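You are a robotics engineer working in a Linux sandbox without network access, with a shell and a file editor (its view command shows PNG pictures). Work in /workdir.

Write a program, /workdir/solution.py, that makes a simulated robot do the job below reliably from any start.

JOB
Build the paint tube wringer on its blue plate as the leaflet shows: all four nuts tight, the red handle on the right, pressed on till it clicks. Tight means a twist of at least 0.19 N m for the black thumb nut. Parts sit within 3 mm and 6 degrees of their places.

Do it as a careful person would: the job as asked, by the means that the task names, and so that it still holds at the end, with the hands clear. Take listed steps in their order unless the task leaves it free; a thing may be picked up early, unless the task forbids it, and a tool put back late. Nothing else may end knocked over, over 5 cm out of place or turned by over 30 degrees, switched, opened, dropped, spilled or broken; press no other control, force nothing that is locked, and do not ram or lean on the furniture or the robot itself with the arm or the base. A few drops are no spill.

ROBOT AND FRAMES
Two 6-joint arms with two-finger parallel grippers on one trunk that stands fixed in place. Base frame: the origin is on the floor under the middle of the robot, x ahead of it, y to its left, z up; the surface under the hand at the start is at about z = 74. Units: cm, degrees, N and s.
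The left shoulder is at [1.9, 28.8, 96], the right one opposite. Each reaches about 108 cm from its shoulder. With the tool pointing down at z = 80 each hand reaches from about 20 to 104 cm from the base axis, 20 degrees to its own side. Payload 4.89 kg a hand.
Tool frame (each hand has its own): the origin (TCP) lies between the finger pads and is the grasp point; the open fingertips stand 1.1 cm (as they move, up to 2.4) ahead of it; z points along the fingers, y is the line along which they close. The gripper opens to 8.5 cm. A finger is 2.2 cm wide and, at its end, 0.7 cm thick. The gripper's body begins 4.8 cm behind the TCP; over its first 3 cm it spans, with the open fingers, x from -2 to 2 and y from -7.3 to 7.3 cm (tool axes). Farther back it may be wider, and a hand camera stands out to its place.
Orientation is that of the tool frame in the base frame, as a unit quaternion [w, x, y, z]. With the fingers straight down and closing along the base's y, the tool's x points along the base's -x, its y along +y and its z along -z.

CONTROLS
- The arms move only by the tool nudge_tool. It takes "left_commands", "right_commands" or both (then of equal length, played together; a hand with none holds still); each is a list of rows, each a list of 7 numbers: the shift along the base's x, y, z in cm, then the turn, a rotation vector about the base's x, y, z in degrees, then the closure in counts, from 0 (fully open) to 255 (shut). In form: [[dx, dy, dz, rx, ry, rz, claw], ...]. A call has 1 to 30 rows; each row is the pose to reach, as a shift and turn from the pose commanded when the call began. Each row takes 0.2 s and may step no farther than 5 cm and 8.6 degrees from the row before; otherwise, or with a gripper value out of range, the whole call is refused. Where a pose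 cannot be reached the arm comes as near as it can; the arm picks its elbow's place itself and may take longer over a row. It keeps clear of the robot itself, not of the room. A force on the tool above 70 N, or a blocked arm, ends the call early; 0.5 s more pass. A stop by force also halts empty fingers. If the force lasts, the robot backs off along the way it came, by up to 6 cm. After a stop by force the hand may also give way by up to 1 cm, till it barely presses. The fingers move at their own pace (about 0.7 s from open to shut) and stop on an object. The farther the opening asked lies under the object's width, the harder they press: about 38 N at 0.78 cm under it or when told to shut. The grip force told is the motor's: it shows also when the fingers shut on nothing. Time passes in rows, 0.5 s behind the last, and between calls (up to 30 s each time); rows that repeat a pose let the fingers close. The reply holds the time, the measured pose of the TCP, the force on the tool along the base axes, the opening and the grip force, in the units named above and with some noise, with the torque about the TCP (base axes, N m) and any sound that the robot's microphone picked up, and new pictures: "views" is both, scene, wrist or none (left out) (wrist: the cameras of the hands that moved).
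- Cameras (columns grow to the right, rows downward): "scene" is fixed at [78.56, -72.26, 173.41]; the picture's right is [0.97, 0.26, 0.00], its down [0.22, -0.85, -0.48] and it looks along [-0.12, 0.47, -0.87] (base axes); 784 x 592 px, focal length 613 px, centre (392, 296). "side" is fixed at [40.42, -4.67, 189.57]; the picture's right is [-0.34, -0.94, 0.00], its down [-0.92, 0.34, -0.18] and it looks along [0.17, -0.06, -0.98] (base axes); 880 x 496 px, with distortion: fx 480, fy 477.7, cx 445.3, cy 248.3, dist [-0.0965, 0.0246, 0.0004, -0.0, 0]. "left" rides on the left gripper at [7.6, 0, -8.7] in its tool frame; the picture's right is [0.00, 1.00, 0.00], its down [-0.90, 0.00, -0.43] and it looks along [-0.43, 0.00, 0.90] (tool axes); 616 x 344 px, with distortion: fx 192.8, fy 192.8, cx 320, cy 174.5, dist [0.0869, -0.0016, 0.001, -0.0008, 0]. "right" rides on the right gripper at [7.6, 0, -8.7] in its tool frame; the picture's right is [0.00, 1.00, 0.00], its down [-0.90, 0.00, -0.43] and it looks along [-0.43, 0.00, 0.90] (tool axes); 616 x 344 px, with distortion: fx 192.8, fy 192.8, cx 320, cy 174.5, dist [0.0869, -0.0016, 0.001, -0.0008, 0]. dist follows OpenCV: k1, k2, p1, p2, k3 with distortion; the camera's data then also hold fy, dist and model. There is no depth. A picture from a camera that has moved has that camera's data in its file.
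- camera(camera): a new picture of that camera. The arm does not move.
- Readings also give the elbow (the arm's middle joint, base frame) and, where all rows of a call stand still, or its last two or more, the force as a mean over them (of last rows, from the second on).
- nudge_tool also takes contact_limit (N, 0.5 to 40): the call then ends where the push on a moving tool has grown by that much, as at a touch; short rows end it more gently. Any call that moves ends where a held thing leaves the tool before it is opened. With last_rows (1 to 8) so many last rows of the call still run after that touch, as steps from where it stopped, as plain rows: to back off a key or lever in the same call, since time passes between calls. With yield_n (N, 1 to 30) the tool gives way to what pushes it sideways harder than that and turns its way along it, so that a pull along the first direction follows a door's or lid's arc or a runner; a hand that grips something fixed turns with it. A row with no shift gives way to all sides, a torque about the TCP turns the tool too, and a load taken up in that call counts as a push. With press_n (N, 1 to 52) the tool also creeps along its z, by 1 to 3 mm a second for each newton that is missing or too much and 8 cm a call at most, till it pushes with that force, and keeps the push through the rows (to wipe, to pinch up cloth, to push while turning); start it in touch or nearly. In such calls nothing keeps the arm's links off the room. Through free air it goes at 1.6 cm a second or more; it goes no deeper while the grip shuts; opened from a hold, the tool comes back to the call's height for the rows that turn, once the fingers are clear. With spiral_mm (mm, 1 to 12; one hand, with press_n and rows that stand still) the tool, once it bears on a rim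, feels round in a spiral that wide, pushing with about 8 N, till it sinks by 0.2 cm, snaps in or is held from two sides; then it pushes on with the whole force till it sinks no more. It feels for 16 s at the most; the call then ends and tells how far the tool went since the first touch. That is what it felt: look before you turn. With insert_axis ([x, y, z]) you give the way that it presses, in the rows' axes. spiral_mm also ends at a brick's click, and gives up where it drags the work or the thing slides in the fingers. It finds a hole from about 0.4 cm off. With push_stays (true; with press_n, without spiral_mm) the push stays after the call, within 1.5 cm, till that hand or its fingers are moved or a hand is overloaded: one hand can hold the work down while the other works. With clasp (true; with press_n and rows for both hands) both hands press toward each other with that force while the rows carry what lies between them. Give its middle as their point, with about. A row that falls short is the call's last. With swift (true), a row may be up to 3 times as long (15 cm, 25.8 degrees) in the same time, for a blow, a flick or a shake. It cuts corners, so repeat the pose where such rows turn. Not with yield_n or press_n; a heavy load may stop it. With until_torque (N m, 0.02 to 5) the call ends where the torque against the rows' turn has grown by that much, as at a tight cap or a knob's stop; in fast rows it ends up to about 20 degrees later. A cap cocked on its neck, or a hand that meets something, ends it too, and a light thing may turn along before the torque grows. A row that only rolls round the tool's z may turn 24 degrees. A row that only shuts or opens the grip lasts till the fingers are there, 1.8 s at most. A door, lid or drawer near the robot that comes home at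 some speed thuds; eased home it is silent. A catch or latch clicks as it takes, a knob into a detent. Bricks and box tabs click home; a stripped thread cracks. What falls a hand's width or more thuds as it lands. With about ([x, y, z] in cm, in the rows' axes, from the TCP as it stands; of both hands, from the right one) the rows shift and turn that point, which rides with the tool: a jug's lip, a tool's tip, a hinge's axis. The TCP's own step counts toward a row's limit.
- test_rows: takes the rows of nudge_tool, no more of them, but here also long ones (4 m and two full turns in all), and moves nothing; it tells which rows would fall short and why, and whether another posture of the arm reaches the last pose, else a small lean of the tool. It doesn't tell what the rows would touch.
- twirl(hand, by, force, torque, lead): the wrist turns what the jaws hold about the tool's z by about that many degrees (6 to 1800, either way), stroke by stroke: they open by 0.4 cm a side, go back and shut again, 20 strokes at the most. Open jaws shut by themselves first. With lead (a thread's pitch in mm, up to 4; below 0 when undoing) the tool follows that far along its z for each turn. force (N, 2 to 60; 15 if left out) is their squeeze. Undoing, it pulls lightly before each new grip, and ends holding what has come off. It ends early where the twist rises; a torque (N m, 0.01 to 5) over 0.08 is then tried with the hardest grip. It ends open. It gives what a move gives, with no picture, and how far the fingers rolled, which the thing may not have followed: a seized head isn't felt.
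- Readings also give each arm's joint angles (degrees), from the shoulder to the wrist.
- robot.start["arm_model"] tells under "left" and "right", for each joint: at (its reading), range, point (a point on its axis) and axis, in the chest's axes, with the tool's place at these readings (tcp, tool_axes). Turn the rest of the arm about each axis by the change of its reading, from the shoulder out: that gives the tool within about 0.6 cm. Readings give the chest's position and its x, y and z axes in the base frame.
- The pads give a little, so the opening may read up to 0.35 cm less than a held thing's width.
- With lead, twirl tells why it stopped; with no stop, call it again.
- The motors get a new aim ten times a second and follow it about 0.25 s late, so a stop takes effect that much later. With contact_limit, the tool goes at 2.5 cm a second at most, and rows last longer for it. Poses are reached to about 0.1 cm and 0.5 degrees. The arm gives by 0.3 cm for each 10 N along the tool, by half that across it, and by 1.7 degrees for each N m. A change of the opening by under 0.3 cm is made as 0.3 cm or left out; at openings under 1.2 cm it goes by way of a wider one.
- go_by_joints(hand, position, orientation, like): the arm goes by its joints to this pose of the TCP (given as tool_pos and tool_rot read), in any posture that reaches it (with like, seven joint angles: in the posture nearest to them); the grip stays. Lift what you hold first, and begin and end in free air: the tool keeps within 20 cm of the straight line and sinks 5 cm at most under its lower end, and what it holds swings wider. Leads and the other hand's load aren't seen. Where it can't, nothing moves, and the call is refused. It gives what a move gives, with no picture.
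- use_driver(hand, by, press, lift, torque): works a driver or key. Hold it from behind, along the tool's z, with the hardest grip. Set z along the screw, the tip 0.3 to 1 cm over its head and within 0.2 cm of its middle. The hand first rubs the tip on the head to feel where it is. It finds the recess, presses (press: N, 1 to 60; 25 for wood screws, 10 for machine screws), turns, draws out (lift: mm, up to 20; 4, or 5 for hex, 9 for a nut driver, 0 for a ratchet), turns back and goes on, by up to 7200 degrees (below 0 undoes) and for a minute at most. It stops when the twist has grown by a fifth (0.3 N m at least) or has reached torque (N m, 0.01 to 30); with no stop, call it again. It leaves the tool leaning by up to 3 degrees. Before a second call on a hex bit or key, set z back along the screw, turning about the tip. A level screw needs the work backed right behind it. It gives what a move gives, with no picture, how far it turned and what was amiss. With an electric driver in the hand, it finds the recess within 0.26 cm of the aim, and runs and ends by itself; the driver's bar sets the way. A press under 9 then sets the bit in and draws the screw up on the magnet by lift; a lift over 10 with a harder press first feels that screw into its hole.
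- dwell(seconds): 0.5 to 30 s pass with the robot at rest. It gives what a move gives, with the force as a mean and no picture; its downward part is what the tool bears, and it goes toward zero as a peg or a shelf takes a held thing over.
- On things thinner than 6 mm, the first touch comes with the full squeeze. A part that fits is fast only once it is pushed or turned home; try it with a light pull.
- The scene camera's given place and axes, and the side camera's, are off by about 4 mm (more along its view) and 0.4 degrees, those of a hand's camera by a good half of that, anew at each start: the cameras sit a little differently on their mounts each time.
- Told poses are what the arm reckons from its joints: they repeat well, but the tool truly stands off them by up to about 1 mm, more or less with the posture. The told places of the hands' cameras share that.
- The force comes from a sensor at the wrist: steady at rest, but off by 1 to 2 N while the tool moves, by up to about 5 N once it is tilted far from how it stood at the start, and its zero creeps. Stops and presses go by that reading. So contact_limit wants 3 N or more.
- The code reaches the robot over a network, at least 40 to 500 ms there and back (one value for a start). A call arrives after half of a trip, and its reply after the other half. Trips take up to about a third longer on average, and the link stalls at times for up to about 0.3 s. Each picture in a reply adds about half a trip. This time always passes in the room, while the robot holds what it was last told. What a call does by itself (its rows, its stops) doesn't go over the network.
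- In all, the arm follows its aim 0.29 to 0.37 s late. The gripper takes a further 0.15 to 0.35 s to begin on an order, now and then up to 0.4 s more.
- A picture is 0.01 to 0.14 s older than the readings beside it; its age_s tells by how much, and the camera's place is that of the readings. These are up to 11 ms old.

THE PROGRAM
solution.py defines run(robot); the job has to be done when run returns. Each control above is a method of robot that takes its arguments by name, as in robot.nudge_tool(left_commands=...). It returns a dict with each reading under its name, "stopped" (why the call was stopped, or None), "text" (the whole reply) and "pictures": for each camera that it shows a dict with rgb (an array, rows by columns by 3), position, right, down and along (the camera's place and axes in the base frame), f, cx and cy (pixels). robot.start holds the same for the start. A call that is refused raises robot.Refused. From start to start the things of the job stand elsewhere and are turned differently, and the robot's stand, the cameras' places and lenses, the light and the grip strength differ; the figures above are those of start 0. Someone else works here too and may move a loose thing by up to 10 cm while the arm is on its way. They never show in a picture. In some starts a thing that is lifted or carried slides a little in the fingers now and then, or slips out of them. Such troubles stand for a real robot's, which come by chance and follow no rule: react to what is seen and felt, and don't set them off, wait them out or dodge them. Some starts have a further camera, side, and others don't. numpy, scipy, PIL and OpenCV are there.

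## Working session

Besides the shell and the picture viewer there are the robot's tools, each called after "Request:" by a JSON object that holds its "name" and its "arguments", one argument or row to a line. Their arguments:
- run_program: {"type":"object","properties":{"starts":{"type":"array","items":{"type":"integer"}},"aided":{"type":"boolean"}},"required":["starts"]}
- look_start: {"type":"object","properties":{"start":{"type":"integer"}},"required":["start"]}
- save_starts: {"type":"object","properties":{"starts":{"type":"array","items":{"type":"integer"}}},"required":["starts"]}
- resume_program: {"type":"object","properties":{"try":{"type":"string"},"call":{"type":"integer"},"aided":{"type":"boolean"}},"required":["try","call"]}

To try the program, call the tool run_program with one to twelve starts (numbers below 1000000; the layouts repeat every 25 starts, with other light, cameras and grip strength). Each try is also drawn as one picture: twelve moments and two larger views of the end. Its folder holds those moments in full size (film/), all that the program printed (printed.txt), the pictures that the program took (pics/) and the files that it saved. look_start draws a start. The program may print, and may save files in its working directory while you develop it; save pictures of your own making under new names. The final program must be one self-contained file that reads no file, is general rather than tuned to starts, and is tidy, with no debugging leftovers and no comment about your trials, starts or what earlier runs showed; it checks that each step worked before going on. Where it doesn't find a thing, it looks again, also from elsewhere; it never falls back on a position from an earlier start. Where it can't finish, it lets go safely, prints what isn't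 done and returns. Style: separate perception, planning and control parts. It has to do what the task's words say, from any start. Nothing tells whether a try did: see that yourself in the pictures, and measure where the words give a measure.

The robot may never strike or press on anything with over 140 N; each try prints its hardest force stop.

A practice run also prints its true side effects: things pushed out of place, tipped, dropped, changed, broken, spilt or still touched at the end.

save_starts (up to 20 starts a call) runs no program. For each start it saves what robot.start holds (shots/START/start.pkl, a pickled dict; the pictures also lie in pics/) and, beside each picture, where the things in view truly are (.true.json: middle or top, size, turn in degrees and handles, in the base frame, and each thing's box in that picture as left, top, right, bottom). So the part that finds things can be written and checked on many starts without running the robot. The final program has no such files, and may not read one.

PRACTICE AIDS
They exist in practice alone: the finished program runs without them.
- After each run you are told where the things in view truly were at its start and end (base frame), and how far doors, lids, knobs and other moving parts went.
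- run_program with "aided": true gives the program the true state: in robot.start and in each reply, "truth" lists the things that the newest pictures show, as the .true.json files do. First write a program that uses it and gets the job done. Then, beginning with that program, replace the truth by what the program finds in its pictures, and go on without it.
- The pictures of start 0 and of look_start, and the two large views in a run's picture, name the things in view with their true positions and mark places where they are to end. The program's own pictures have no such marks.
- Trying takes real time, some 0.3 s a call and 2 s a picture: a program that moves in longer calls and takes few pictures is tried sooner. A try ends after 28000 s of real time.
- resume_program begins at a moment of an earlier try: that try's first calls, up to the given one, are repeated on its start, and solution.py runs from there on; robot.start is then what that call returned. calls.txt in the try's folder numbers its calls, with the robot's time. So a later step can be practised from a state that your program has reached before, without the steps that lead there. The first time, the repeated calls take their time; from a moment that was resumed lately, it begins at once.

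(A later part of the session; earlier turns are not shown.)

```bash
cd /workdir; cat src/e_control.py
```

```text
# ======================================================================================
# Control
# ======================================================================================

LIGHT_TOUCH, BUMP = 5, 12
NUT_TORQUE, NUT_PITCH, NUT_RUN = 0.3, 1.0, 2200  # N m, mm, degrees from stud's end to bar
HANDLE_BORE, HANDLE_PUSH = 1.6, 58


def claw_for(opening):
    return int(round(255 * np.clip(1 - opening / WIDEST, 0, 1)))


class Arm:
    """One arm with its gripper and camera. Every move starts from the measured pose."""

    ROWS, ROW_SHIFT, ROW_TURN = 30, 4.5, 7.8

    def __init__(self, robot, side):
        self.robot, self.side = robot, side
        self.reach = Reach(robot.start, side)
        self.mount = CAMERA_MOUNT
        self.claw = 0
        self.grasp = None
        self.taken_at = None  # the tool's pose when it took the part that it holds
        self.as_taken = None  # where the camera saw that part in the fingers then
        self.heard = []
        self.read(robot.start)

    def read(self, reply):
        w, *xyz = reply[f"{self.side}_tool_rot"]
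        self.tool = pose(reply[f"{self.side}_tool_pos"], Rotation.from_quat([*xyz, w]).as_matrix())
        self.opening = reply[f"{self.side}_opening"]
        self.force = np.array(reply[f"{self.side}_ft_force"])
        self.heard += [line for line in reply["text"].splitlines() if line.startswith("heard")]
        return reply

    def call(self, control, **arguments):
        try:
            return self.read(control(**arguments))
        except self.robot.Refused as refusal:
            raise Trouble(f"the robot refused a call ({refusal})") from refusal

    @property
    def position(self):
        return self.tool[:3, 3]

    @property
    def tip_height(self):
        return apply(self.tool, tip_ahead(self.opening) * Z)[2]

    @property
    def holding(self):
        return self.grasp is not None and abs(self.opening - self.grasp.width) < 0.4

    @property
    def load(self):
        return Thing(self.grasp.kind, self.tool @ self.grasp.held)

    def look(self):
        picture = self.play([self.tool], views="wrist")["pictures"][self.side]
        return View.from_hand(picture, self.position, self.mount, self.opening)

    def play(self, poses, **options):
        """One call whose rows are these poses."""
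        rows = [[*map(float, target[:3, 3] - self.position),
                 *map(float, turn_vector(target[:3, :3] @ self.tool[:3, :3].T)), self.claw]
                for target in poses]
        reply = self.call(self.robot.nudge_tool, **{f"{self.side}_commands": rows}, **options)
        if self.grasp is not None and not self.holding:
            raise Trouble("it has slipped out of the fingers")
        return reply

    def move(self, *targets, pace=1.0, **options):
        """Go through the poses on straight lines, in free air."""
        rows = []
        for start, end in zip((self.tool, *targets), targets):
            rows += self.reach.line(start, end, self.ROW_SHIFT * pace, self.ROW_TURN)
        rows.append(rows[-1])
        while rows:
            count = 1
            while count < min(len(rows), self.ROWS) and turn_between(self.tool, rows[count]) < 165:
                count += 1
            reply = self.play(rows[:count], **options)
            if reply["stopped"] or np.linalg.norm(self.position - rows[count - 1][:3, 3]) > 1.5:
                raise Trouble(f"the {self.side} arm fell short ({reply['stopped']})")
            rows = rows[count:]

    def creep(self, target):
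        """Go slowly to a pose near other things, ready to stop at a bump."""
        self.move(target, pace=0.3, contact_limit=BUMP)

    def settle(self, target):
        """Go to the pose, and take up what is left of the arm's error."""
        for _ in range(3):
            self.creep(target)
            error = np.linalg.norm(self.position - target[:3, 3])
            if error < 0.06 and turn_between(self.tool, target) < 0.3:
                return

    def lift(self, height):
        self.move(shifted(self.tool, height * Z), pace=0.2)

    def feel(self, shift, limit=LIGHT_TOUCH, step=0.4):
        """Go straight until the push has grown by the limit; tells whether it did."""
        count = int(np.clip(np.ceil(np.linalg.norm(shift) / step), 1, self.ROWS))
        rows = [shifted(self.tool, shift * k / count) for k in range(1, count + 1)]
        return bool(self.play(rows, contact_limit=limit)["stopped"])

    def feel_round(self, direction, push):
        """Search for the opening that the held part has just missed."""
        self.play([self.tool] * 3, press_n=push, spiral_mm=4, insert_axis=[*map(float, direction)])

    def grip(self, opening):
        if self.claw != claw_for(opening):
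            self.claw = claw_for(opening)
            self.play([self.tool])

    def squeeze(self, width):
        """Grip with full force, without letting the fingers run on if nothing is there."""
        self.grip(width - 1.0)

    def let_go(self, gap=0.8):
        """Open by the gap; gives the part as it was left."""
        thing, self.grasp = self.load, None
        self.grip(self.opening + gap)
        return thing

    def twirl(self, by, torque):
        """Screw the nut between the fingers; gives the angle, and whether the torque was met."""
        self.grasp = None
        reply = self.call(self.robot.twirl, hand=self.side, by=by, torque=torque,
                          lead=float(np.copysign(NUT_PITCH, by)))
        self.claw = claw_for(self.opening)
        return abs(reply.get("fingers rolled", 0)), "torque asked for" in (reply["stopped"] or "")


class Hands:
    """Takes the arms about the bench, one at a time, and picks parts up and sets them down."""

    def __init__(self, robot):
        self.right, self.left = Arm(robot, "right"), Arm(robot, "left")
        self.bench = None
        self.working = self.left

    def planner(self, arm):
        return Planner(self.bench, arm.reach, self.right.reach)

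    def go(self, arm, goal):
        """Travel clear of all that is known, once the other arm has made room."""
        if self.working is not arm:
            self.park()
            self.working = arm
        if self.bench is None:
            return arm.move(goal)
        planner = self.planner(arm)
        up, over = planner.route(arm.tool, goal, arm.opening, arm.grasp)
        pace = 0.6 if arm.grasp else 1.0
        if planner.lowest(goal, arm.opening, arm.grasp) > self.bench.level + STUD_TOP + 2:
            return arm.move(up, over, goal, pace=pace)
        arm.move(up, over, pace=pace)
        if np.linalg.norm(over - goal) > 0.1:
            arm.creep(goal)

    def park(self):
        self.go(self.working, PARKED[self.working.side])

    def look_from(self, arm, tools):
        views = []
        for tool in tools:
            self.go(arm, tool)
            arm.grip(WIDEST)
            views.append(arm.look())
        return views

    def withdraw(self, arm):
        """Draw the hand back along its fingers until they are free to open and shut."""
        planner = self.planner(arm)
        ways = [backed(arm.tool, back) for back in np.arange(1.5, 12, 0.5)]
        arm.move(next((tool for tool in ways if planner.clearance(tool, WIDEST) > 1
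                       and planner.clearance(tool, 0) > 0.5), ways[-1]), pace=0.3)

    def pick_up(self, arm, thing, grasp, tool):
        """Take the part and lift it. A way that fails is not tried again for it."""
        self.bench.blocked.append(tool)
        arm.grip(grasp.opening)
        self.go(arm, backed(tool))
        seen = seen_again(self.bench.unmasked([arm.look()], thing), thing)
        if seen.score < 0.25:
            raise Trouble("it is no longer where it was")
        place = seen.place @ inverse(thing.place) @ tool @ grasp.held
        thing.place, tool = seen.place, grasp.tool(place)
        arm.settle(backed(tool, 0.8 * STANDOFF))
        arm.feel(tool[:3, 3] - arm.position)
        if np.linalg.norm(tool[:3, 3] - arm.position) > 0.3:
            raise Trouble("the fingers met something on their way to it")
        grasp = grasp.closed_on(inverse(arm.tool) @ place)
        arm.squeeze(grasp.width)
        if abs(arm.opening - grasp.width) > 0.35:
            arm.grip(grasp.opening)
            raise Trouble("the fingers did not close on it as they should")
        self.bench.blocked.clear()
        self.bench.loose.remove(thing)
        arm.grasp, arm.taken_at = grasp, arm.tool
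        arm.as_taken = in_fingers(arm.look(), grasp.kind, grasp.held)
        arm.lift(2)

    @staticmethod
    def allow_for_slide(arm):
        """Look at the held part, and correct the grasp if the part has slid down in it."""
        slid = slide(arm.look(), arm.grasp.kind, arm.as_taken)
        if slid > 0.12:
            arm.grasp = replace(arm.grasp, held=shifted(arm.grasp.held, min(slid, 1.1) * Z))

    def set_down(self, arm):
        """Lay the held part on a bare spot of the table or, failing that, where it came from."""
        planner, grasp = self.planner(arm), arm.grasp
        for _ in range(4):
            tool = planner.set_down_pose(grasp, arm.tool, grasp.kind.lays)
            if tool is None:
                break
            self.go(arm, shifted(tool, 3 * Z))
            self.bench.floor.update([arm.look()], self.bench.things + [arm.load])
            if planner.can_leave(grasp, tool):
                return self.lower_and_leave(arm)
        self.go(arm, shifted(arm.taken_at, 3 * Z))
        self.lower_and_leave(arm)

    def lower_and_leave(self, arm):
        arm.feel(-3.6 * Z, 4, step=0.25)
        self.bench.loose.append(arm.let_go())
        self.withdraw(arm)


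class Scout:
    """Finds the plate and the parts with the hands' cameras."""

    SURE, LESS_SURE, IN_PLACE = 0.58, 0.45, 0.36

    def __init__(self, hands):
        self.hands = hands
        self.last_seen = {}

    def survey(self, yaw):
        hands = self.hands
        return {arm: hands.look_from(arm, filter(arm.reach.allows, survey_poses(arm.side, yaw)))
                for arm in (hands.left, hands.right)}

    def set_up(self):
        """Find the plate, calibrate the cameras on it and take stock of the parts."""
        hands, left = self.hands, self.hands.left
        for yaw in (0, 60, -60):
            views = self.survey(yaw)
            if plate := self.measure_plate(views[hands.right]):
                break
        else:
            raise Trouble("the plate is not to be found")
        left.mount, _ = calibrate(views[left], rough_mount(views[left]), plate.place,
                                  (0.03, 0.03, 0.03, 0.05))
        hands.bench = Bench(plate)
        hands.bench.take_stock([view.remounted(arm.mount) for arm in views for view in views[arm]])

    def measure_plate(self, views):
        """The plate, seen from close by and touched; None if it isn't found both ways."""
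        arm = self.hands.right
        arm.mount = rough_mount(views)
        plates = spot([view.remounted(arm.mount) for view in views], [PLATE], TABLE)
        if not plates or plates[0].score < 0.4:
            return None
        plate = plates[0]
        close = best_views(views, plate) + self.hands.look_from(arm, plate_poses(plate))
        arm.mount, plate.place = calibrate_either_way(close, arm.mount, plate.place)
        error = self.touch_plate(plate) - PLATE_TOP - plate.position[2]
        if abs(error) > 0.7:
            return None
        arm.mount, plate.place = calibrate(close, arm.mount, shifted(plate.place, error * Z),
                                           (1, 1, 0.005, 3))
        return plate

    def touch_plate(self, plate):
        """The height of the plate's top, felt between the studs."""
        arm = self.hands.right
        above = hand_pose(apply(plate.place, (2, 0, 15)), 90)
        arm.move(above)
        arm.grip(0)
        arm.creep(shifted(above, (PLATE_TOP + tip_ahead(0) + 1 - 15) * Z))
        arm.feel(-2 * Z, 4, step=0.1)
        height = arm.tip_height
        arm.move(above)
        return height

    def arms_for(self, point):
        """Both arms, the one that is better placed to work at the point first."""
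        right, left = self.hands.right, self.hands.left
        near = right.reach.allows(hand_pose(point + 2 * Z), hand_pose(point + 10 * Z))
        if near or (np.linalg.norm(point - right.reach.pivot)
                    < np.linalg.norm(point - left.reach.pivot)):
            return right, left
        return left, right

    def find(self, kind):
        """A loose part of the kind, just measured. The table is searched anew while none is."""
        bench = self.hands.bench
        for yaw in (None, 0, 100, -100):
            last_chance = yaw == -100
            if last_chance:
                bench.mistaken.clear()
            if yaw is not None:
                bench.search(sum(self.survey(yaw).values(), []), kind)
            for _ in range(2 * kind.count + 2):
                if kind in self.last_seen:
                    self.look_around(self.last_seen.pop(kind), kind)
                things = [thing for thing in bench.loose if thing.kind is kind]
                if not things:
                    break
                thing = min(things, key=lambda thing: thing.apart(bench.plate.position))
                lenient = last_chance and thing.apart(bench.plate.position) < 35
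                if self.inspect(thing, self.LESS_SURE if lenient else self.SURE):
                    return thing
        raise Lost(f"no {kind.name} is to be seen")

    def look_around(self, point, kind):
        """Look for a missing part from several sides of where it was last."""
        bench, arm = self.hands.bench, self.arms_for(point)[0]
        if tools := self.hands.planner(arm).overlooks(point):
            bench.search(self.hands.look_from(arm, tools), kind)

    def inspect(self, thing, sure):
        """Measure the thing's pose from close by; tells whether it is there."""
        bench, arm = self.hands.bench, self.arms_for(thing.position)[0]
        views = self.hands.look_from(arm, self.hands.planner(arm).viewpoints(thing, arm.tool))
        found = locate(bench.unmasked(views, thing), thing) if views else replace(thing, score=0)
        if found.score < sure or (thing.kind is NUT and lacks_hole(views, found)):
            bench.loose.remove(thing)
            bench.mistaken.append(thing)
            self.last_seen[thing.kind] = thing.position
            return False
        thing.place, thing.score = found.place, found.score
        bench.floor.update(views, bench.things)
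        return True

    def sees_in_place(self, seat):
        """Whether the part shows in its seat, from where the hand is or from elsewhere."""
        arm, bench = self.hands.right, self.hands.bench

        def shown():
            arm.grip(WIDEST)
            views = bench.unmasked([arm.look()], seat)
            return rated(views, seat.kind, seat.place).score > self.IN_PLACE

        if shown():
            return True
        for tool in self.hands.planner(arm).seat_views(seat):
            self.hands.go(arm, tool)
            if shown():
                return True
        return False


class Builder:
    """Works through the leaflet. The right hand builds; either hand fetches."""

    ATTEMPTS = 20

    def __init__(self, robot):
        self.hands = Hands(robot)
        self.scout = Scout(self.hands)
        self.arm = self.hands.right
        self.to_do = leaflet_steps()

    @property
    def bench(self):
        return self.hands.bench

    def build(self):
        self.scout.set_up()
        while self.to_do:
            kind, seat = self.to_do[0]
            self.install(Thing(kind, self.bench.plate.place @ pose(seat)))
            self.to_do.pop(0)

    def install(self, seat):
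        """Fetch a part, fit it and check it; after any trouble, carry on from what is left."""
        for attempt in range(self.ATTEMPTS):
            try:
                if attempt:
                    self.recover()
                if seat not in self.bench.fixed:
                    thing = self.scout.find(seat.kind)
                    if seat.kind not in (NUT, HANDLE) and alike(thing, seat, 0.25, 6):
                        self.bench.loose.remove(thing)
                        return self.bench.fixed.append(seat)
                    if self.fetch(thing):
                        self.fit(seat)
                if seat in self.bench.fixed:
                    return self.check(seat)
            except Lost:
                raise
            except Trouble as trouble:
                print(f"{seat.kind.name}: {trouble}")
        raise Trouble(f"the {seat.kind.name} could not be fitted")

    def fetch(self, thing):
        """Take a part so that it can go into its seat, or else set it down handier."""
        hands = self.hands
        if plan := hands.planner(self.arm).grasp_for_seat(thing):
            hands.pick_up(self.arm, thing, *plan)
            return True
        for arm in self.scout.arms_for(thing.position):
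            if plan := hands.planner(arm).grasp_to_shift(thing):
                hands.pick_up(arm, thing, *plan)
                hands.set_down(arm)
                return False
        self.bench.blocked.clear()
        raise Trouble("it lies where the fingers cannot take it")

    def recover(self):
        """Come back to an empty hand in free air."""
        arm = self.hands.working
        if arm.holding:
            arm.lift(2)
            return self.hands.set_down(arm)
        if arm.grasp is not None:
            self.scout.last_seen[arm.grasp.kind] = arm.load.position
            arm.grasp = None
        self.hands.withdraw(arm)

    def fit(self, seat):
        kind = seat.kind
        if kind is HANDLE:
            self.press_on(seat)
        else:
            self.lower_into(seat)
        if kind is NUT:
            self.tighten(seat)
        else:
            self.arm.let_go(0.35 if kind is SILVER else 0.8)
        self.bench.fixed.append(seat)
        self.hands.withdraw(self.arm)

    def check(self, seat):
        """Make sure of a part that merely lies in its seat; nuts and handle were felt to hold."""
        if seat.kind in (NUT, HANDLE):
            return
        if (seat.kind is WHITE and not self.press_flush(seat)) or not self.scout.sees_in_place(seat):
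            self.bench.fixed.remove(seat)
            self.bench.loose.append(replace(seat))
            raise Trouble("it has not stayed in its seat")

    def line_up(self, seat, offset):
        """Bring the held part to an offset from its seat; gives the tool's pose at the seat."""
        arm, planner = self.arm, self.hands.planner(self.arm)
        target = planner.seat_pose(arm.grasp, seat.place, arm.tool)
        self.hands.go(arm, shifted(target, offset + unit(offset)))
        self.hands.allow_for_slide(arm)
        target = planner.seat_pose(arm.grasp, seat.place, arm.tool)
        arm.settle(shifted(target, offset))
        return target

    def lower_into(self, seat):
        arm, kind = self.arm, seat.kind
        depth = self.bench.level + kind.mouth + 0.35 - seat.position[2]
        level = self.line_up(seat, depth * Z)[2, 3]
        beyond = 0 if kind is WHITE else 0.5
        arm.feel((kind.short - beyond - depth) * Z)
        if arm.position[2] - level > kind.short + 0.35:
            arm.feel_round(-Z, 8)
        if arm.position[2] - level > kind.short + 0.35:
            arm.lift(level + depth - arm.position[2])
            raise Trouble("it did not go down into its seat")

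    def press_flush(self, seat):
        """Push a top block down with shut fingers; tells whether it is flush with its cheek."""
        arm, flush = self.arm, self.bench.level + CHEEK_TOP
        above = hand_pose((*seat.position[:2], flush + tip_ahead(0) + 1.5),
                          180 * round(arm.reach.yaw(arm.tool) / 180))
        self.hands.go(arm, above)
        arm.grip(0)
        for push in (10, 25):
            arm.settle(above)
            arm.feel(-2.6 * Z, push, step=0.2)
            proud = arm.tip_height - flush
            self.hands.withdraw(arm)
            if proud < 0.25:
                return True
        return False

    def tighten(self, seat):
        """Run the nut down its stud until it is tight; take it off if it binds or spins."""
        arm, grasp, rolled = self.arm, self.arm.grasp, 0
        for by in (360, 1800, 1800, 1800, 1800):
            angle, tight = arm.twirl(by, NUT_TORQUE)
            rolled += angle
            if tight and rolled > 0.75 * NUT_RUN:
                return
            self.reach_round_nut(seat, NUT_RUN - rolled)
            if tight:
                break
        for _ in range(5):
            arm.twirl(-1800, 2 * NUT_TORQUE)
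            if arm.opening < grasp.width + 0.4:
                break
        arm.grasp, arm.claw = grasp, 255
        raise Trouble("it did not run down its stud")

    def reach_round_nut(self, seat, still_to_turn):
        """Set the open fingers over the whole height of the nut's head."""
        arm, width = self.arm, NUT.sites[0].width
        if arm.opening < width + 0.6:
            self.hands.withdraw(arm)
            arm.grip(width + 1.2)
        height = max(still_to_turn, 0) / 360 * NUT_PITCH / 10 + tip_ahead(width) - 0.2
        arm.settle(hand_pose(seat.position + height * Z, arm.reach.yaw(arm.tool)))

    def press_on(self, seat):
        """Slide the handle onto the gold roller's shaft and push until it clicks."""
        arm, along = self.arm, seat.place[:3, 1]
        home = self.line_up(seat, -(HANDLE_BORE + 0.5) * along)[:3, 3]
        rest = arm.force

        def clicked():
            return any("snap" in sound or "click" in sound for sound in arm.heard)

        def push():
            return (rest - arm.force) @ along

        def to_go():
            return (home - arm.position) @ along

        arm.heard.clear()
        arm.feel((HANDLE_BORE + 0.8) * along, 18, step=0.12)
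        if to_go() > 0.5:
            arm.feel_round(along, 15)
        for _ in range(15):
            if clicked() or push() > HANDLE_PUSH or not -1 < to_go() < 0.5:
                break
            arm.play([shifted(arm.tool, 0.25 * along)] * 2)
        if not clicked():
            arm.move(shifted(arm.tool, (to_go() - HANDLE_BORE - 2.5) * along), pace=0.2)
            raise Trouble("it did not click onto the shaft")
        for _ in range(2):
            arm.play([shifted(arm.tool, -0.035 * push() * along)] * 2)

    def finish(self):
        """Leave both hands empty and clear of the work."""
        for _ in range(3):
            try:
                if self.to_do and self.bench is not None:
                    self.recover()
                return self.hands.park()
            except Trouble as trouble:
                print(f"Clearing the hands: {trouble}")


def run(robot):
    builder = Builder(robot)
    try:
        builder.build()
        print("The wringer is built.")
    except Trouble as trouble:
        print(f"Stopped: {trouble}. Not done:", ", ".join(kind.name for kind, _ in builder.to_do))
    finally:
        builder.finish()
```

```bash
cd /workdir; sed -n 1,380p src/c_perception.py
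```

```text
# ======================================================================================
# Perception
# ======================================================================================

class View:
    """A picture with its camera; for a hand's camera also the tool's pose and opening."""

    def __init__(self, picture, camera, tool=None, opening=None):
        self.picture, self.camera, self.tool, self.opening = picture, camera, tool, opening
        self.rgb = picture["rgb"]
        self.focal = np.array([picture["f"], picture.get("fy", picture["f"])])
        self.centre = np.array([picture["cx"], picture["cy"]])
        self.distortion = np.array(picture.get("dist", np.zeros(5)), float)
        self.size = np.array(self.rgb.shape[1::-1])

    @staticmethod
    def told_camera(picture):
        axes = np.column_stack([picture["right"], picture["down"], picture["along"]])
        return pose(picture["position"], Rotation.from_matrix(axes).as_matrix())

    @classmethod
    def from_hand(cls, picture, position, mount, opening):
        tool = pose(position, (cls.told_camera(picture) @ inverse(CAMERA_MOUNT))[:3, :3])
        return cls(picture, tool @ mount, tool, opening)

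    def remounted(self, mount):
        """The same view, given a better estimate of the camera's place on its hand."""
        return View(self.picture, self.tool @ mount, self.tool, self.opening)

    @property
    def eye(self):
        return self.camera[:3, 3]

    def _distort(self, flat):
        k1, k2, p1, p2, k3 = self.distortion
        x, y = flat[..., 0], flat[..., 1]
        r2 = x * x + y * y
        gain = 1 + r2 * (k1 + r2 * (k2 + r2 * k3)) + 2 * p1 * y + 2 * p2 * x
        return np.stack([x * gain + p2 * r2, y * gain + p1 * r2], -1)

    def pixels(self, local):
        """Where points given in the camera's frame show."""
        flat = local[..., :2] / np.maximum(local[..., 2:], 0.01)
        return self._distort(np.clip(flat, -2, 2)) * self.focal + self.centre

    def project(self, points):
        return self.pixels(apply(inverse(self.camera), points))

    def rays(self, pixels):
        flat = wanted = (np.asarray(pixels, float) - self.centre) / self.focal
        for _ in range(25):
            flat = flat + 0.7 * (wanted - self._distort(flat))
        return unit(np.insert(flat, 2, 1.0, axis=-1)) @ self.camera[:3, :3].T

    def at_height(self, pixels, height):
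        rays = self.rays(pixels)
        return self.eye + rays * (height - self.eye[2]) / np.minimum(rays[..., 2:], -1e-3)

    def outline(self, pieces, margin=None):
        """A mask of the pixels that convex pieces cover, and the window that it stands for.

        The window is the whole picture or, with a margin, the pieces' surroundings.
        """
        pixels = self.project(np.vstack(pieces))
        low, high = np.zeros(2, int), self.size
        if margin is not None:
            low = np.clip(pixels.min(0).astype(int) - margin, 0, self.size - 1)
            high = np.clip(pixels.max(0).astype(int) + margin + 2, low + 1, self.size)
        mask = np.zeros((high - low)[::-1], np.uint8)
        pixels = np.round((pixels - low) * 16).astype(np.int32)
        for piece in np.split(pixels, np.cumsum([len(piece) for piece in pieces[:-1]], dtype=int)):
            cv2.fillConvexPoly(mask, cv2.convexHull(piece), 1, shift=4)
        return mask, np.s_[low[1]:high[1], low[0]:high[0]]

    def scale(self, point):
        """Pixels per cm at a point."""
        return self.focal[0] / max((point - self.eye) @ self.camera[:3, 2], 1.0)

    @cached_property
    def smooth(self):
        return cv2.GaussianBlur(self.rgb.astype(np.float32), (0, 0), 0.6)

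    @cached_property
    def hidden(self):
        """A mask of the pixels that the fingers cover."""
        if self.tool is None:
            return np.zeros(self.size[::-1], np.uint8)
        mask, _ = self.outline(finger_solid(round(self.opening, 1)).placed(self.tool))
        mask[-22:] = 1
        return cv2.dilate(mask, np.ones((5, 5), np.uint8))

    @cached_property
    def colours(self):
        """For each colour, how well each pixel has it (0 to 1), judged against the green table."""
        log = np.log(self.smooth + 6)
        red, blue, light = log[..., 0] - log[..., 1], log[..., 2] - log[..., 1], log.mean(-1)
        free = self.hidden == 0
        table = free & (light > 4.2) & (abs(red + 0.12) < 0.17) & (abs(blue + 0.12) < 0.17)
        if table.sum() > 100:
            table &= red + blue < np.percentile((red + blue)[table], 5) + 0.06
            red, blue, light = (layer - np.median(layer[table]) for layer in (red, blue, light))
        plain = rise(red, 0.27, 0.2) * rise(red, -0.12, -0.05) * rise(abs(blue - 0.04), 0.22, 0.15)
        neutral = plain * rise(red + blue, 0.06, 0.12)
        maps = {
            "table": rise(np.hypot(red, blue), 0.07, 0.04) * rise(light, -0.9, -0.7),
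            "grey": neutral * rise(light, -0.62, -0.45),
            "black": np.maximum(neutral * rise(light, -0.4, -0.55), plain * rise(light, -0.7, -0.9)),
            "yellow": rise(blue, -0.33, -0.48) * rise(red, 0.1, 0.18),
            "red": rise(red, 0.55, 0.75) * rise(blue, -0.45, -0.3),
            "wood": rise(red, 0.14, 0.22) * rise(blue, -0.06, -0.13),
            "blue": rise(blue - red, 0.12, 0.25),
        }
        return {name: (layer * free).astype(np.float32) for name, layer in maps.items()}

    def behind(self, things, height):
        """The view with those parts of the things hidden too that rise above a height."""
        pieces = [np.maximum(piece, (-np.inf, -np.inf, height))
                  for thing in things for piece in thing.pieces if piece[:, 2].max() > height]
        if not pieces:
            return self
        view = copy.copy(self)
        view.hidden = self.hidden | cv2.dilate(self.outline(pieces)[0], np.ones((3, 3)))
        view.colours = {name: layer * (view.hidden == 0) for name, layer in self.colours.items()}
        return view

    def shows(self, pixels, margin=4):
        """Which of these places lie in the picture and are not hidden."""
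        inside = ((pixels >= margin) & (pixels < self.size - margin)).all(-1)
        return inside & (sample(self.hidden, pixels, cv2.INTER_NEAREST) == 0)

    def nearest_edges(self, pixels, normals, reach):
        """For each pixel, the offset to the best edge along its normal, and its strength."""
        steps = np.arange(-reach - 1, reach + 1.01, 0.5)
        lines = pixels[:, None] + steps[:, None] * normals[:, None]
        along = normals[:, None, ::-1] * (1, -1)
        profile = sum(sample(self.smooth, lines + k * along, cv2.INTER_CUBIC) for k in (-1, 0, 1))
        slope = np.linalg.norm(profile[:, 2:] - profile[:, :-2], axis=-1) / 3
        before, here, after, steps = slope[:, :-2], slope[:, 1:-1], slope[:, 2:], steps[2:-2]
        peaks = (here >= before) & (here > after)
        merit = peaks * np.sqrt(here) * np.exp(-0.5 * (steps / (0.8 * reach)) ** 2)
        best = np.arange(len(pixels)), merit.argmax(1)
        bend = np.minimum(before[best] - 2 * here[best] + after[best], -1e-6)
        offsets = steps[best[1]] + np.clip(0.25 * (before[best] - after[best]) / bend, -0.5, 0.5)
        return offsets, here[best] * peaks[best]


def rise(values, start, end):
    return np.clip((values - start) / (end - start), 0, 1)


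def sample(image, pixels, interpolation=cv2.INTER_LINEAR):
    """The image's values at an array of pixels."""
    shape = pixels.shape[:-1] + image.shape[2:]
    if pixels.size == 0:
        return np.zeros(shape, image.dtype)
    grid = pixels.reshape(len(pixels), -1, 2).astype(np.float32)
    return cv2.remap(image, grid, None, interpolation).reshape(shape)


# ---- Fitting solids to the edges in pictures ----

FAINT_EDGE, CLEAR_EDGE = 5, 25


def seen_edges(view, solid, local):
    """The solid's edge points that the view shows, with their pixels and normals there.

    local is the solid's pose in the camera's frame.
    """
    points, tangents = solid.visible_edges(inverse(local)[:3, 3])
    pixels = view.pixels(apply(local, points))
    along = unit(view.pixels(apply(local, points + 0.01 * tangents)) - pixels)
    shown = view.shows(pixels)
    return points[shown], pixels[shown], along[shown, ::-1] * (1, -1)


def align(sightings, spread, reaches=(4, 2.5, 1.5, 1.5)):
    """The parameters that bring solids onto the edges in their pictures.

    sightings(parameters) lists the arguments of seen_edges for each solid and view; spread
    tells how far from zero each parameter is expected to be.
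    """
    spread = np.asarray(spread, float)
    value = np.zeros(len(spread))
    for reach in reaches:
        trials = [sightings(value + 1e-3 * step) for step in np.eye(len(spread))]
        rows = []
        for index, (view, solid, local) in enumerate(sightings(value)):
            points, pixels, normals = seen_edges(view, solid, local)
            if len(points):
                offsets, strength = view.nearest_edges(pixels, normals, reach)
                slopes = [((view.pixels(apply(trial[index][2], points)) - pixels) * normals).sum(1)
                          for trial in trials]
                weights = np.minimum(strength / CLEAR_EDGE, 1) * (strength > FAINT_EDGE)
                rows.append(np.c_[np.transpose(slopes) / 1e-3, offsets, weights])
        if not rows:
            break
        rows = np.vstack(rows)
        slopes, offsets, weights = rows[:, :-2], rows[:, -2], rows[:, -1]
        step = np.zeros(len(spread))
        for scale in np.geomspace(reach, 0.2 * reach, 8):
            trust = weights ** 2 / (1 + ((offsets - slopes @ step) / scale) ** 2)
            step = np.linalg.solve(slopes.T * trust @ slopes + np.diag(spread ** -2),
                                   slopes.T * trust @ offsets - value / spread ** 2)
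        value = value + step
    return value


def fit(views, solid, place, spread, axes=np.eye(3), **options):
    """The solid's pose, refined; spread is given along and about the columns of axes."""
    def moved(step):
        return nudged(place, np.r_[axes @ step[:3], axes @ step[3:]])

    def sightings(step):
        return [(view, solid, inverse(view.camera) @ moved(step)) for view in views]

    return moved(align(sightings, np.maximum(spread, 1e-5), **options))


def edge_hits(views, solid, place):
    """For each visible point of the solid's edges, how well it lies on an edge of the picture."""
    hits = [np.zeros(0)]
    for view in views:
        points, pixels, normals = seen_edges(view, solid, inverse(view.camera) @ place)
        if len(points):
            offsets, strength = view.nearest_edges(pixels, normals, 2)
            hits.append(np.exp(-0.5 * (offsets / 0.7) ** 2) * np.clip(strength / 12, 0, 1) ** 2)
    return np.concatenate(hits)


def pads_alone(views):
    """A view of the open fingers, with the changing table behind them averaged away."""
    rgb = np.mean([view.rgb for view in views], axis=0).astype(np.uint8)
    return View({**views[0].picture, "rgb": rgb}, np.eye(4)), pad_solid(views[0].opening)


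def rough_mount(views):
    """The camera's place on its hand, from the finger pads alone."""
    view, pads = pads_alone(views)
    offsets = itertools.product((-0.3, 0, 0.3), (-0.3, 0, 0.3), (-1.2, -0.6, 0, 0.6, 1.2))
    places = [fit([view], pads, inverse(CAMERA_MOUNT @ pose(offset)), [0.3, 0.3, 0.5, 0, 0, 0])
              for offset in offsets]
    return inverse(max(places, key=lambda place: edge_hits([view], pads, place).mean()))


def calibrate(views, mount, plate, doubt):
    """The camera's place on its hand and the plate's pose, refined on the plate and the pads.

    doubt tells how far off the plate may be along x, y and z and in its turn.
    """
    def unpack(values):
        return (mount @ pose(values[:3], turn(values[3:6])),
                nudged(plate, np.r_[values[6:9], 0, 0, values[9]]))

    def sightings(values):
        camera, place = unpack(values)
        return [(*pads, inverse(camera))] + [
            (view, PLATE_MARKS, inverse(view.tool @ camera) @ place) for view in views]

    pads = pads_alone(views)
    return unpack(align(sightings, [0.2] * 3 + [0.4] * 3 + list(doubt), (4, 3, 2, 1.5, 1.5)))


def calibrate_either_way(views, mount, plate):
    """The same for a roughly known plate, whose ramp may be on either side."""
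    def evidence(found):
        return rated([view.remounted(found[0]) for view in views], PLATE, found[1]).evidence

    return max((calibrate(views, mount, plate @ pose(rotation=turn(yaw * Z)), (1, 1, 0.1, 3))
                for yaw in (0, 180)), key=evidence)


# ---- Finding things by colour and outline ----

def patches(kind, place):
    """The colours by which a thing is known, each with the convex pieces that show it."""
    pieces = kind.solid.placed(place)
    if kind is CHEEK:  # its sides mirror the table
        return [("grey", [np.c_[p[:, :2], np.full(len(p), p[:, 2].max())] for p in pieces])]
    if kind is GOLD:
        ends = [cylinder(0.42, 1, *span, sides=8) for span in ((-8.4, -4.1), (4.1, 6.7))]
        return [("yellow", pieces[:1]), ("grey", [apply(place, end) for end in ends])]
    if kind in (PLATE, BOARD):
        return [(kind.colour, pieces[:1])]
    return [(kind.colour, pieces)]


def colour_match(view, kind, place, slide=0):
    """How well the view has the thing's colour within its outline and not around it (up to 1).

    The outline may slide by some cm; the thing's pose for the best match is given too.
    None stands for a thing that the view doesn't show.
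    """
    scale = view.scale(place[:3, 3])
    ring, slide = int(np.clip(0.5 * scale, 2, 6)), int(slide * scale)
    total = area = shown = 0
    for colour, pieces in patches(kind, place):
        inside, window = view.outline(pieces, ring + slide)
        if min(inside.shape) < 3:
            return None, place
        kernel = 2 * inside.astype(np.float32) - cv2.dilate(inside, np.ones((2 * ring + 1,) * 2))
        layer = cv2.copyMakeBorder(view.colours[colour][window], *[slide] * 4, cv2.BORDER_CONSTANT)
        total = total + cv2.matchTemplate(layer, kernel, cv2.TM_CCORR)
        area += inside.sum()
        shown += (inside > view.hidden[window]).sum()
    framed = abs(view.project(apply(place, kind.solid.corners)) / view.size - 0.5).max(1) < 0.5
    if shown < 0.5 * area or area < 12 or framed.mean() < 0.85:
        return None, place
    if slide:
        row, column = np.unravel_index(total.argmax(), total.shape)
        middle = np.vstack(patches(kind, place)[0][1]).mean(0)
        moved = view.at_height(view.project(middle) + (column - slide, row - slide), middle[2])
        place = shifted(place, moved - middle)
    return total.max() / shown, place


def blobs(view, kind, place):
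    """Where the kind's colour shows in blobs that could be a thing lying as at place."""
    pieces = patches(kind, place)[0][1]
    middle = np.vstack(pieces).mean(0)
    size = cv2.contourArea(cv2.convexHull(np.vstack(pieces)[:, :2].astype(np.float32)))
    mask = (view.colours[kind.colour] > 0.5).astype(np.uint8)
    _, _, stats, centres = cv2.connectedComponentsWithStats(mask)
    keep = np.flatnonzero(stats[1:, cv2.CC_STAT_AREA] >= 10) + 1
    points = view.at_height(centres[keep], middle[2])
    for point, area in zip(points, stats[keep, cv2.CC_STAT_AREA]):
        if in_work_area(point) and 0.15 < area / view.scale(point) ** 2 / size < 6:
            yield point


def in_work_area(point):
    return 33 < point[0] < 120 and -85 < point[1] < 55


def guesses(view, kind, rests, level, wanted):
    """Rough poses of things of a kind in one view, at places that `wanted` accepts."""
    half_turn = any(np.allclose(symmetry, HALF_TURNS[2]) for symmetry in kind.symmetries)
    step = np.clip(40 / kind.solid.radius, 6, 15)
    found = []
    for rest in rests:
        lying = pose((0, 0, level + kind.height(rest)), rest)
        yaws = np.arange(0, 180 if half_turn and abs(rest[2, 2]) > 0.9 else 360, step)
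        if kind is NUT and abs(rest[2, 2]) > 0.9:
            yaws = [0]
        for point in filter(wanted, blobs(view, kind, lying)):
            slide = 3.0 if kind is CHEEK else 0.4 + 0.25 * kind.solid.radius
            tries = [colour_match(view, kind, pose((*point[:2], 0), turn(yaw * Z)) @ lying, slide)
                     for yaw in yaws]
            scores = np.array([score or 0 for score, _ in tries])
            peaks = (scores >= np.roll(scores, 1)) & (scores >= np.roll(scores, -1))
            for index in sorted(np.flatnonzero(peaks), key=lambda i: -scores[i])[:4]:
                if scores[index] > max(0.3, scores.max() - 0.12):
                    found.append(Thing(kind, tries[index][1], scores[index]))
    return found


def colour_score(views, kind, place):
    return np.mean([colour_match(view, kind, place)[0] or 0 for view in views])


def best_views(views, thing, count=3):
    shown = [view for view in views if colour_match(view, thing.kind, thing.place)[0] is not None]
    return sorted(shown, key=lambda view: thing.apart(view.eye))[:count]


def edge_solid(kind):
    return PLATE_MARKS if kind is PLATE else kind.solid


def rated(views, kind, place):
    """The thing, scored by how well the views bear it out in colour and edges."""
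    views = best_views(views, Thing(kind, place), len(views))
    if not views:
        return Thing(kind, place, 0.0, 0.0)
    colour = max(colour_score(views, kind, place), 0)
    hits = edge_hits(views, edge_solid(kind), place)
    return Thing(kind, place, np.sqrt(colour * hits.sum() / max(len(hits), 40)),
                 np.sqrt(colour) * (hits - 0.35).sum())
```

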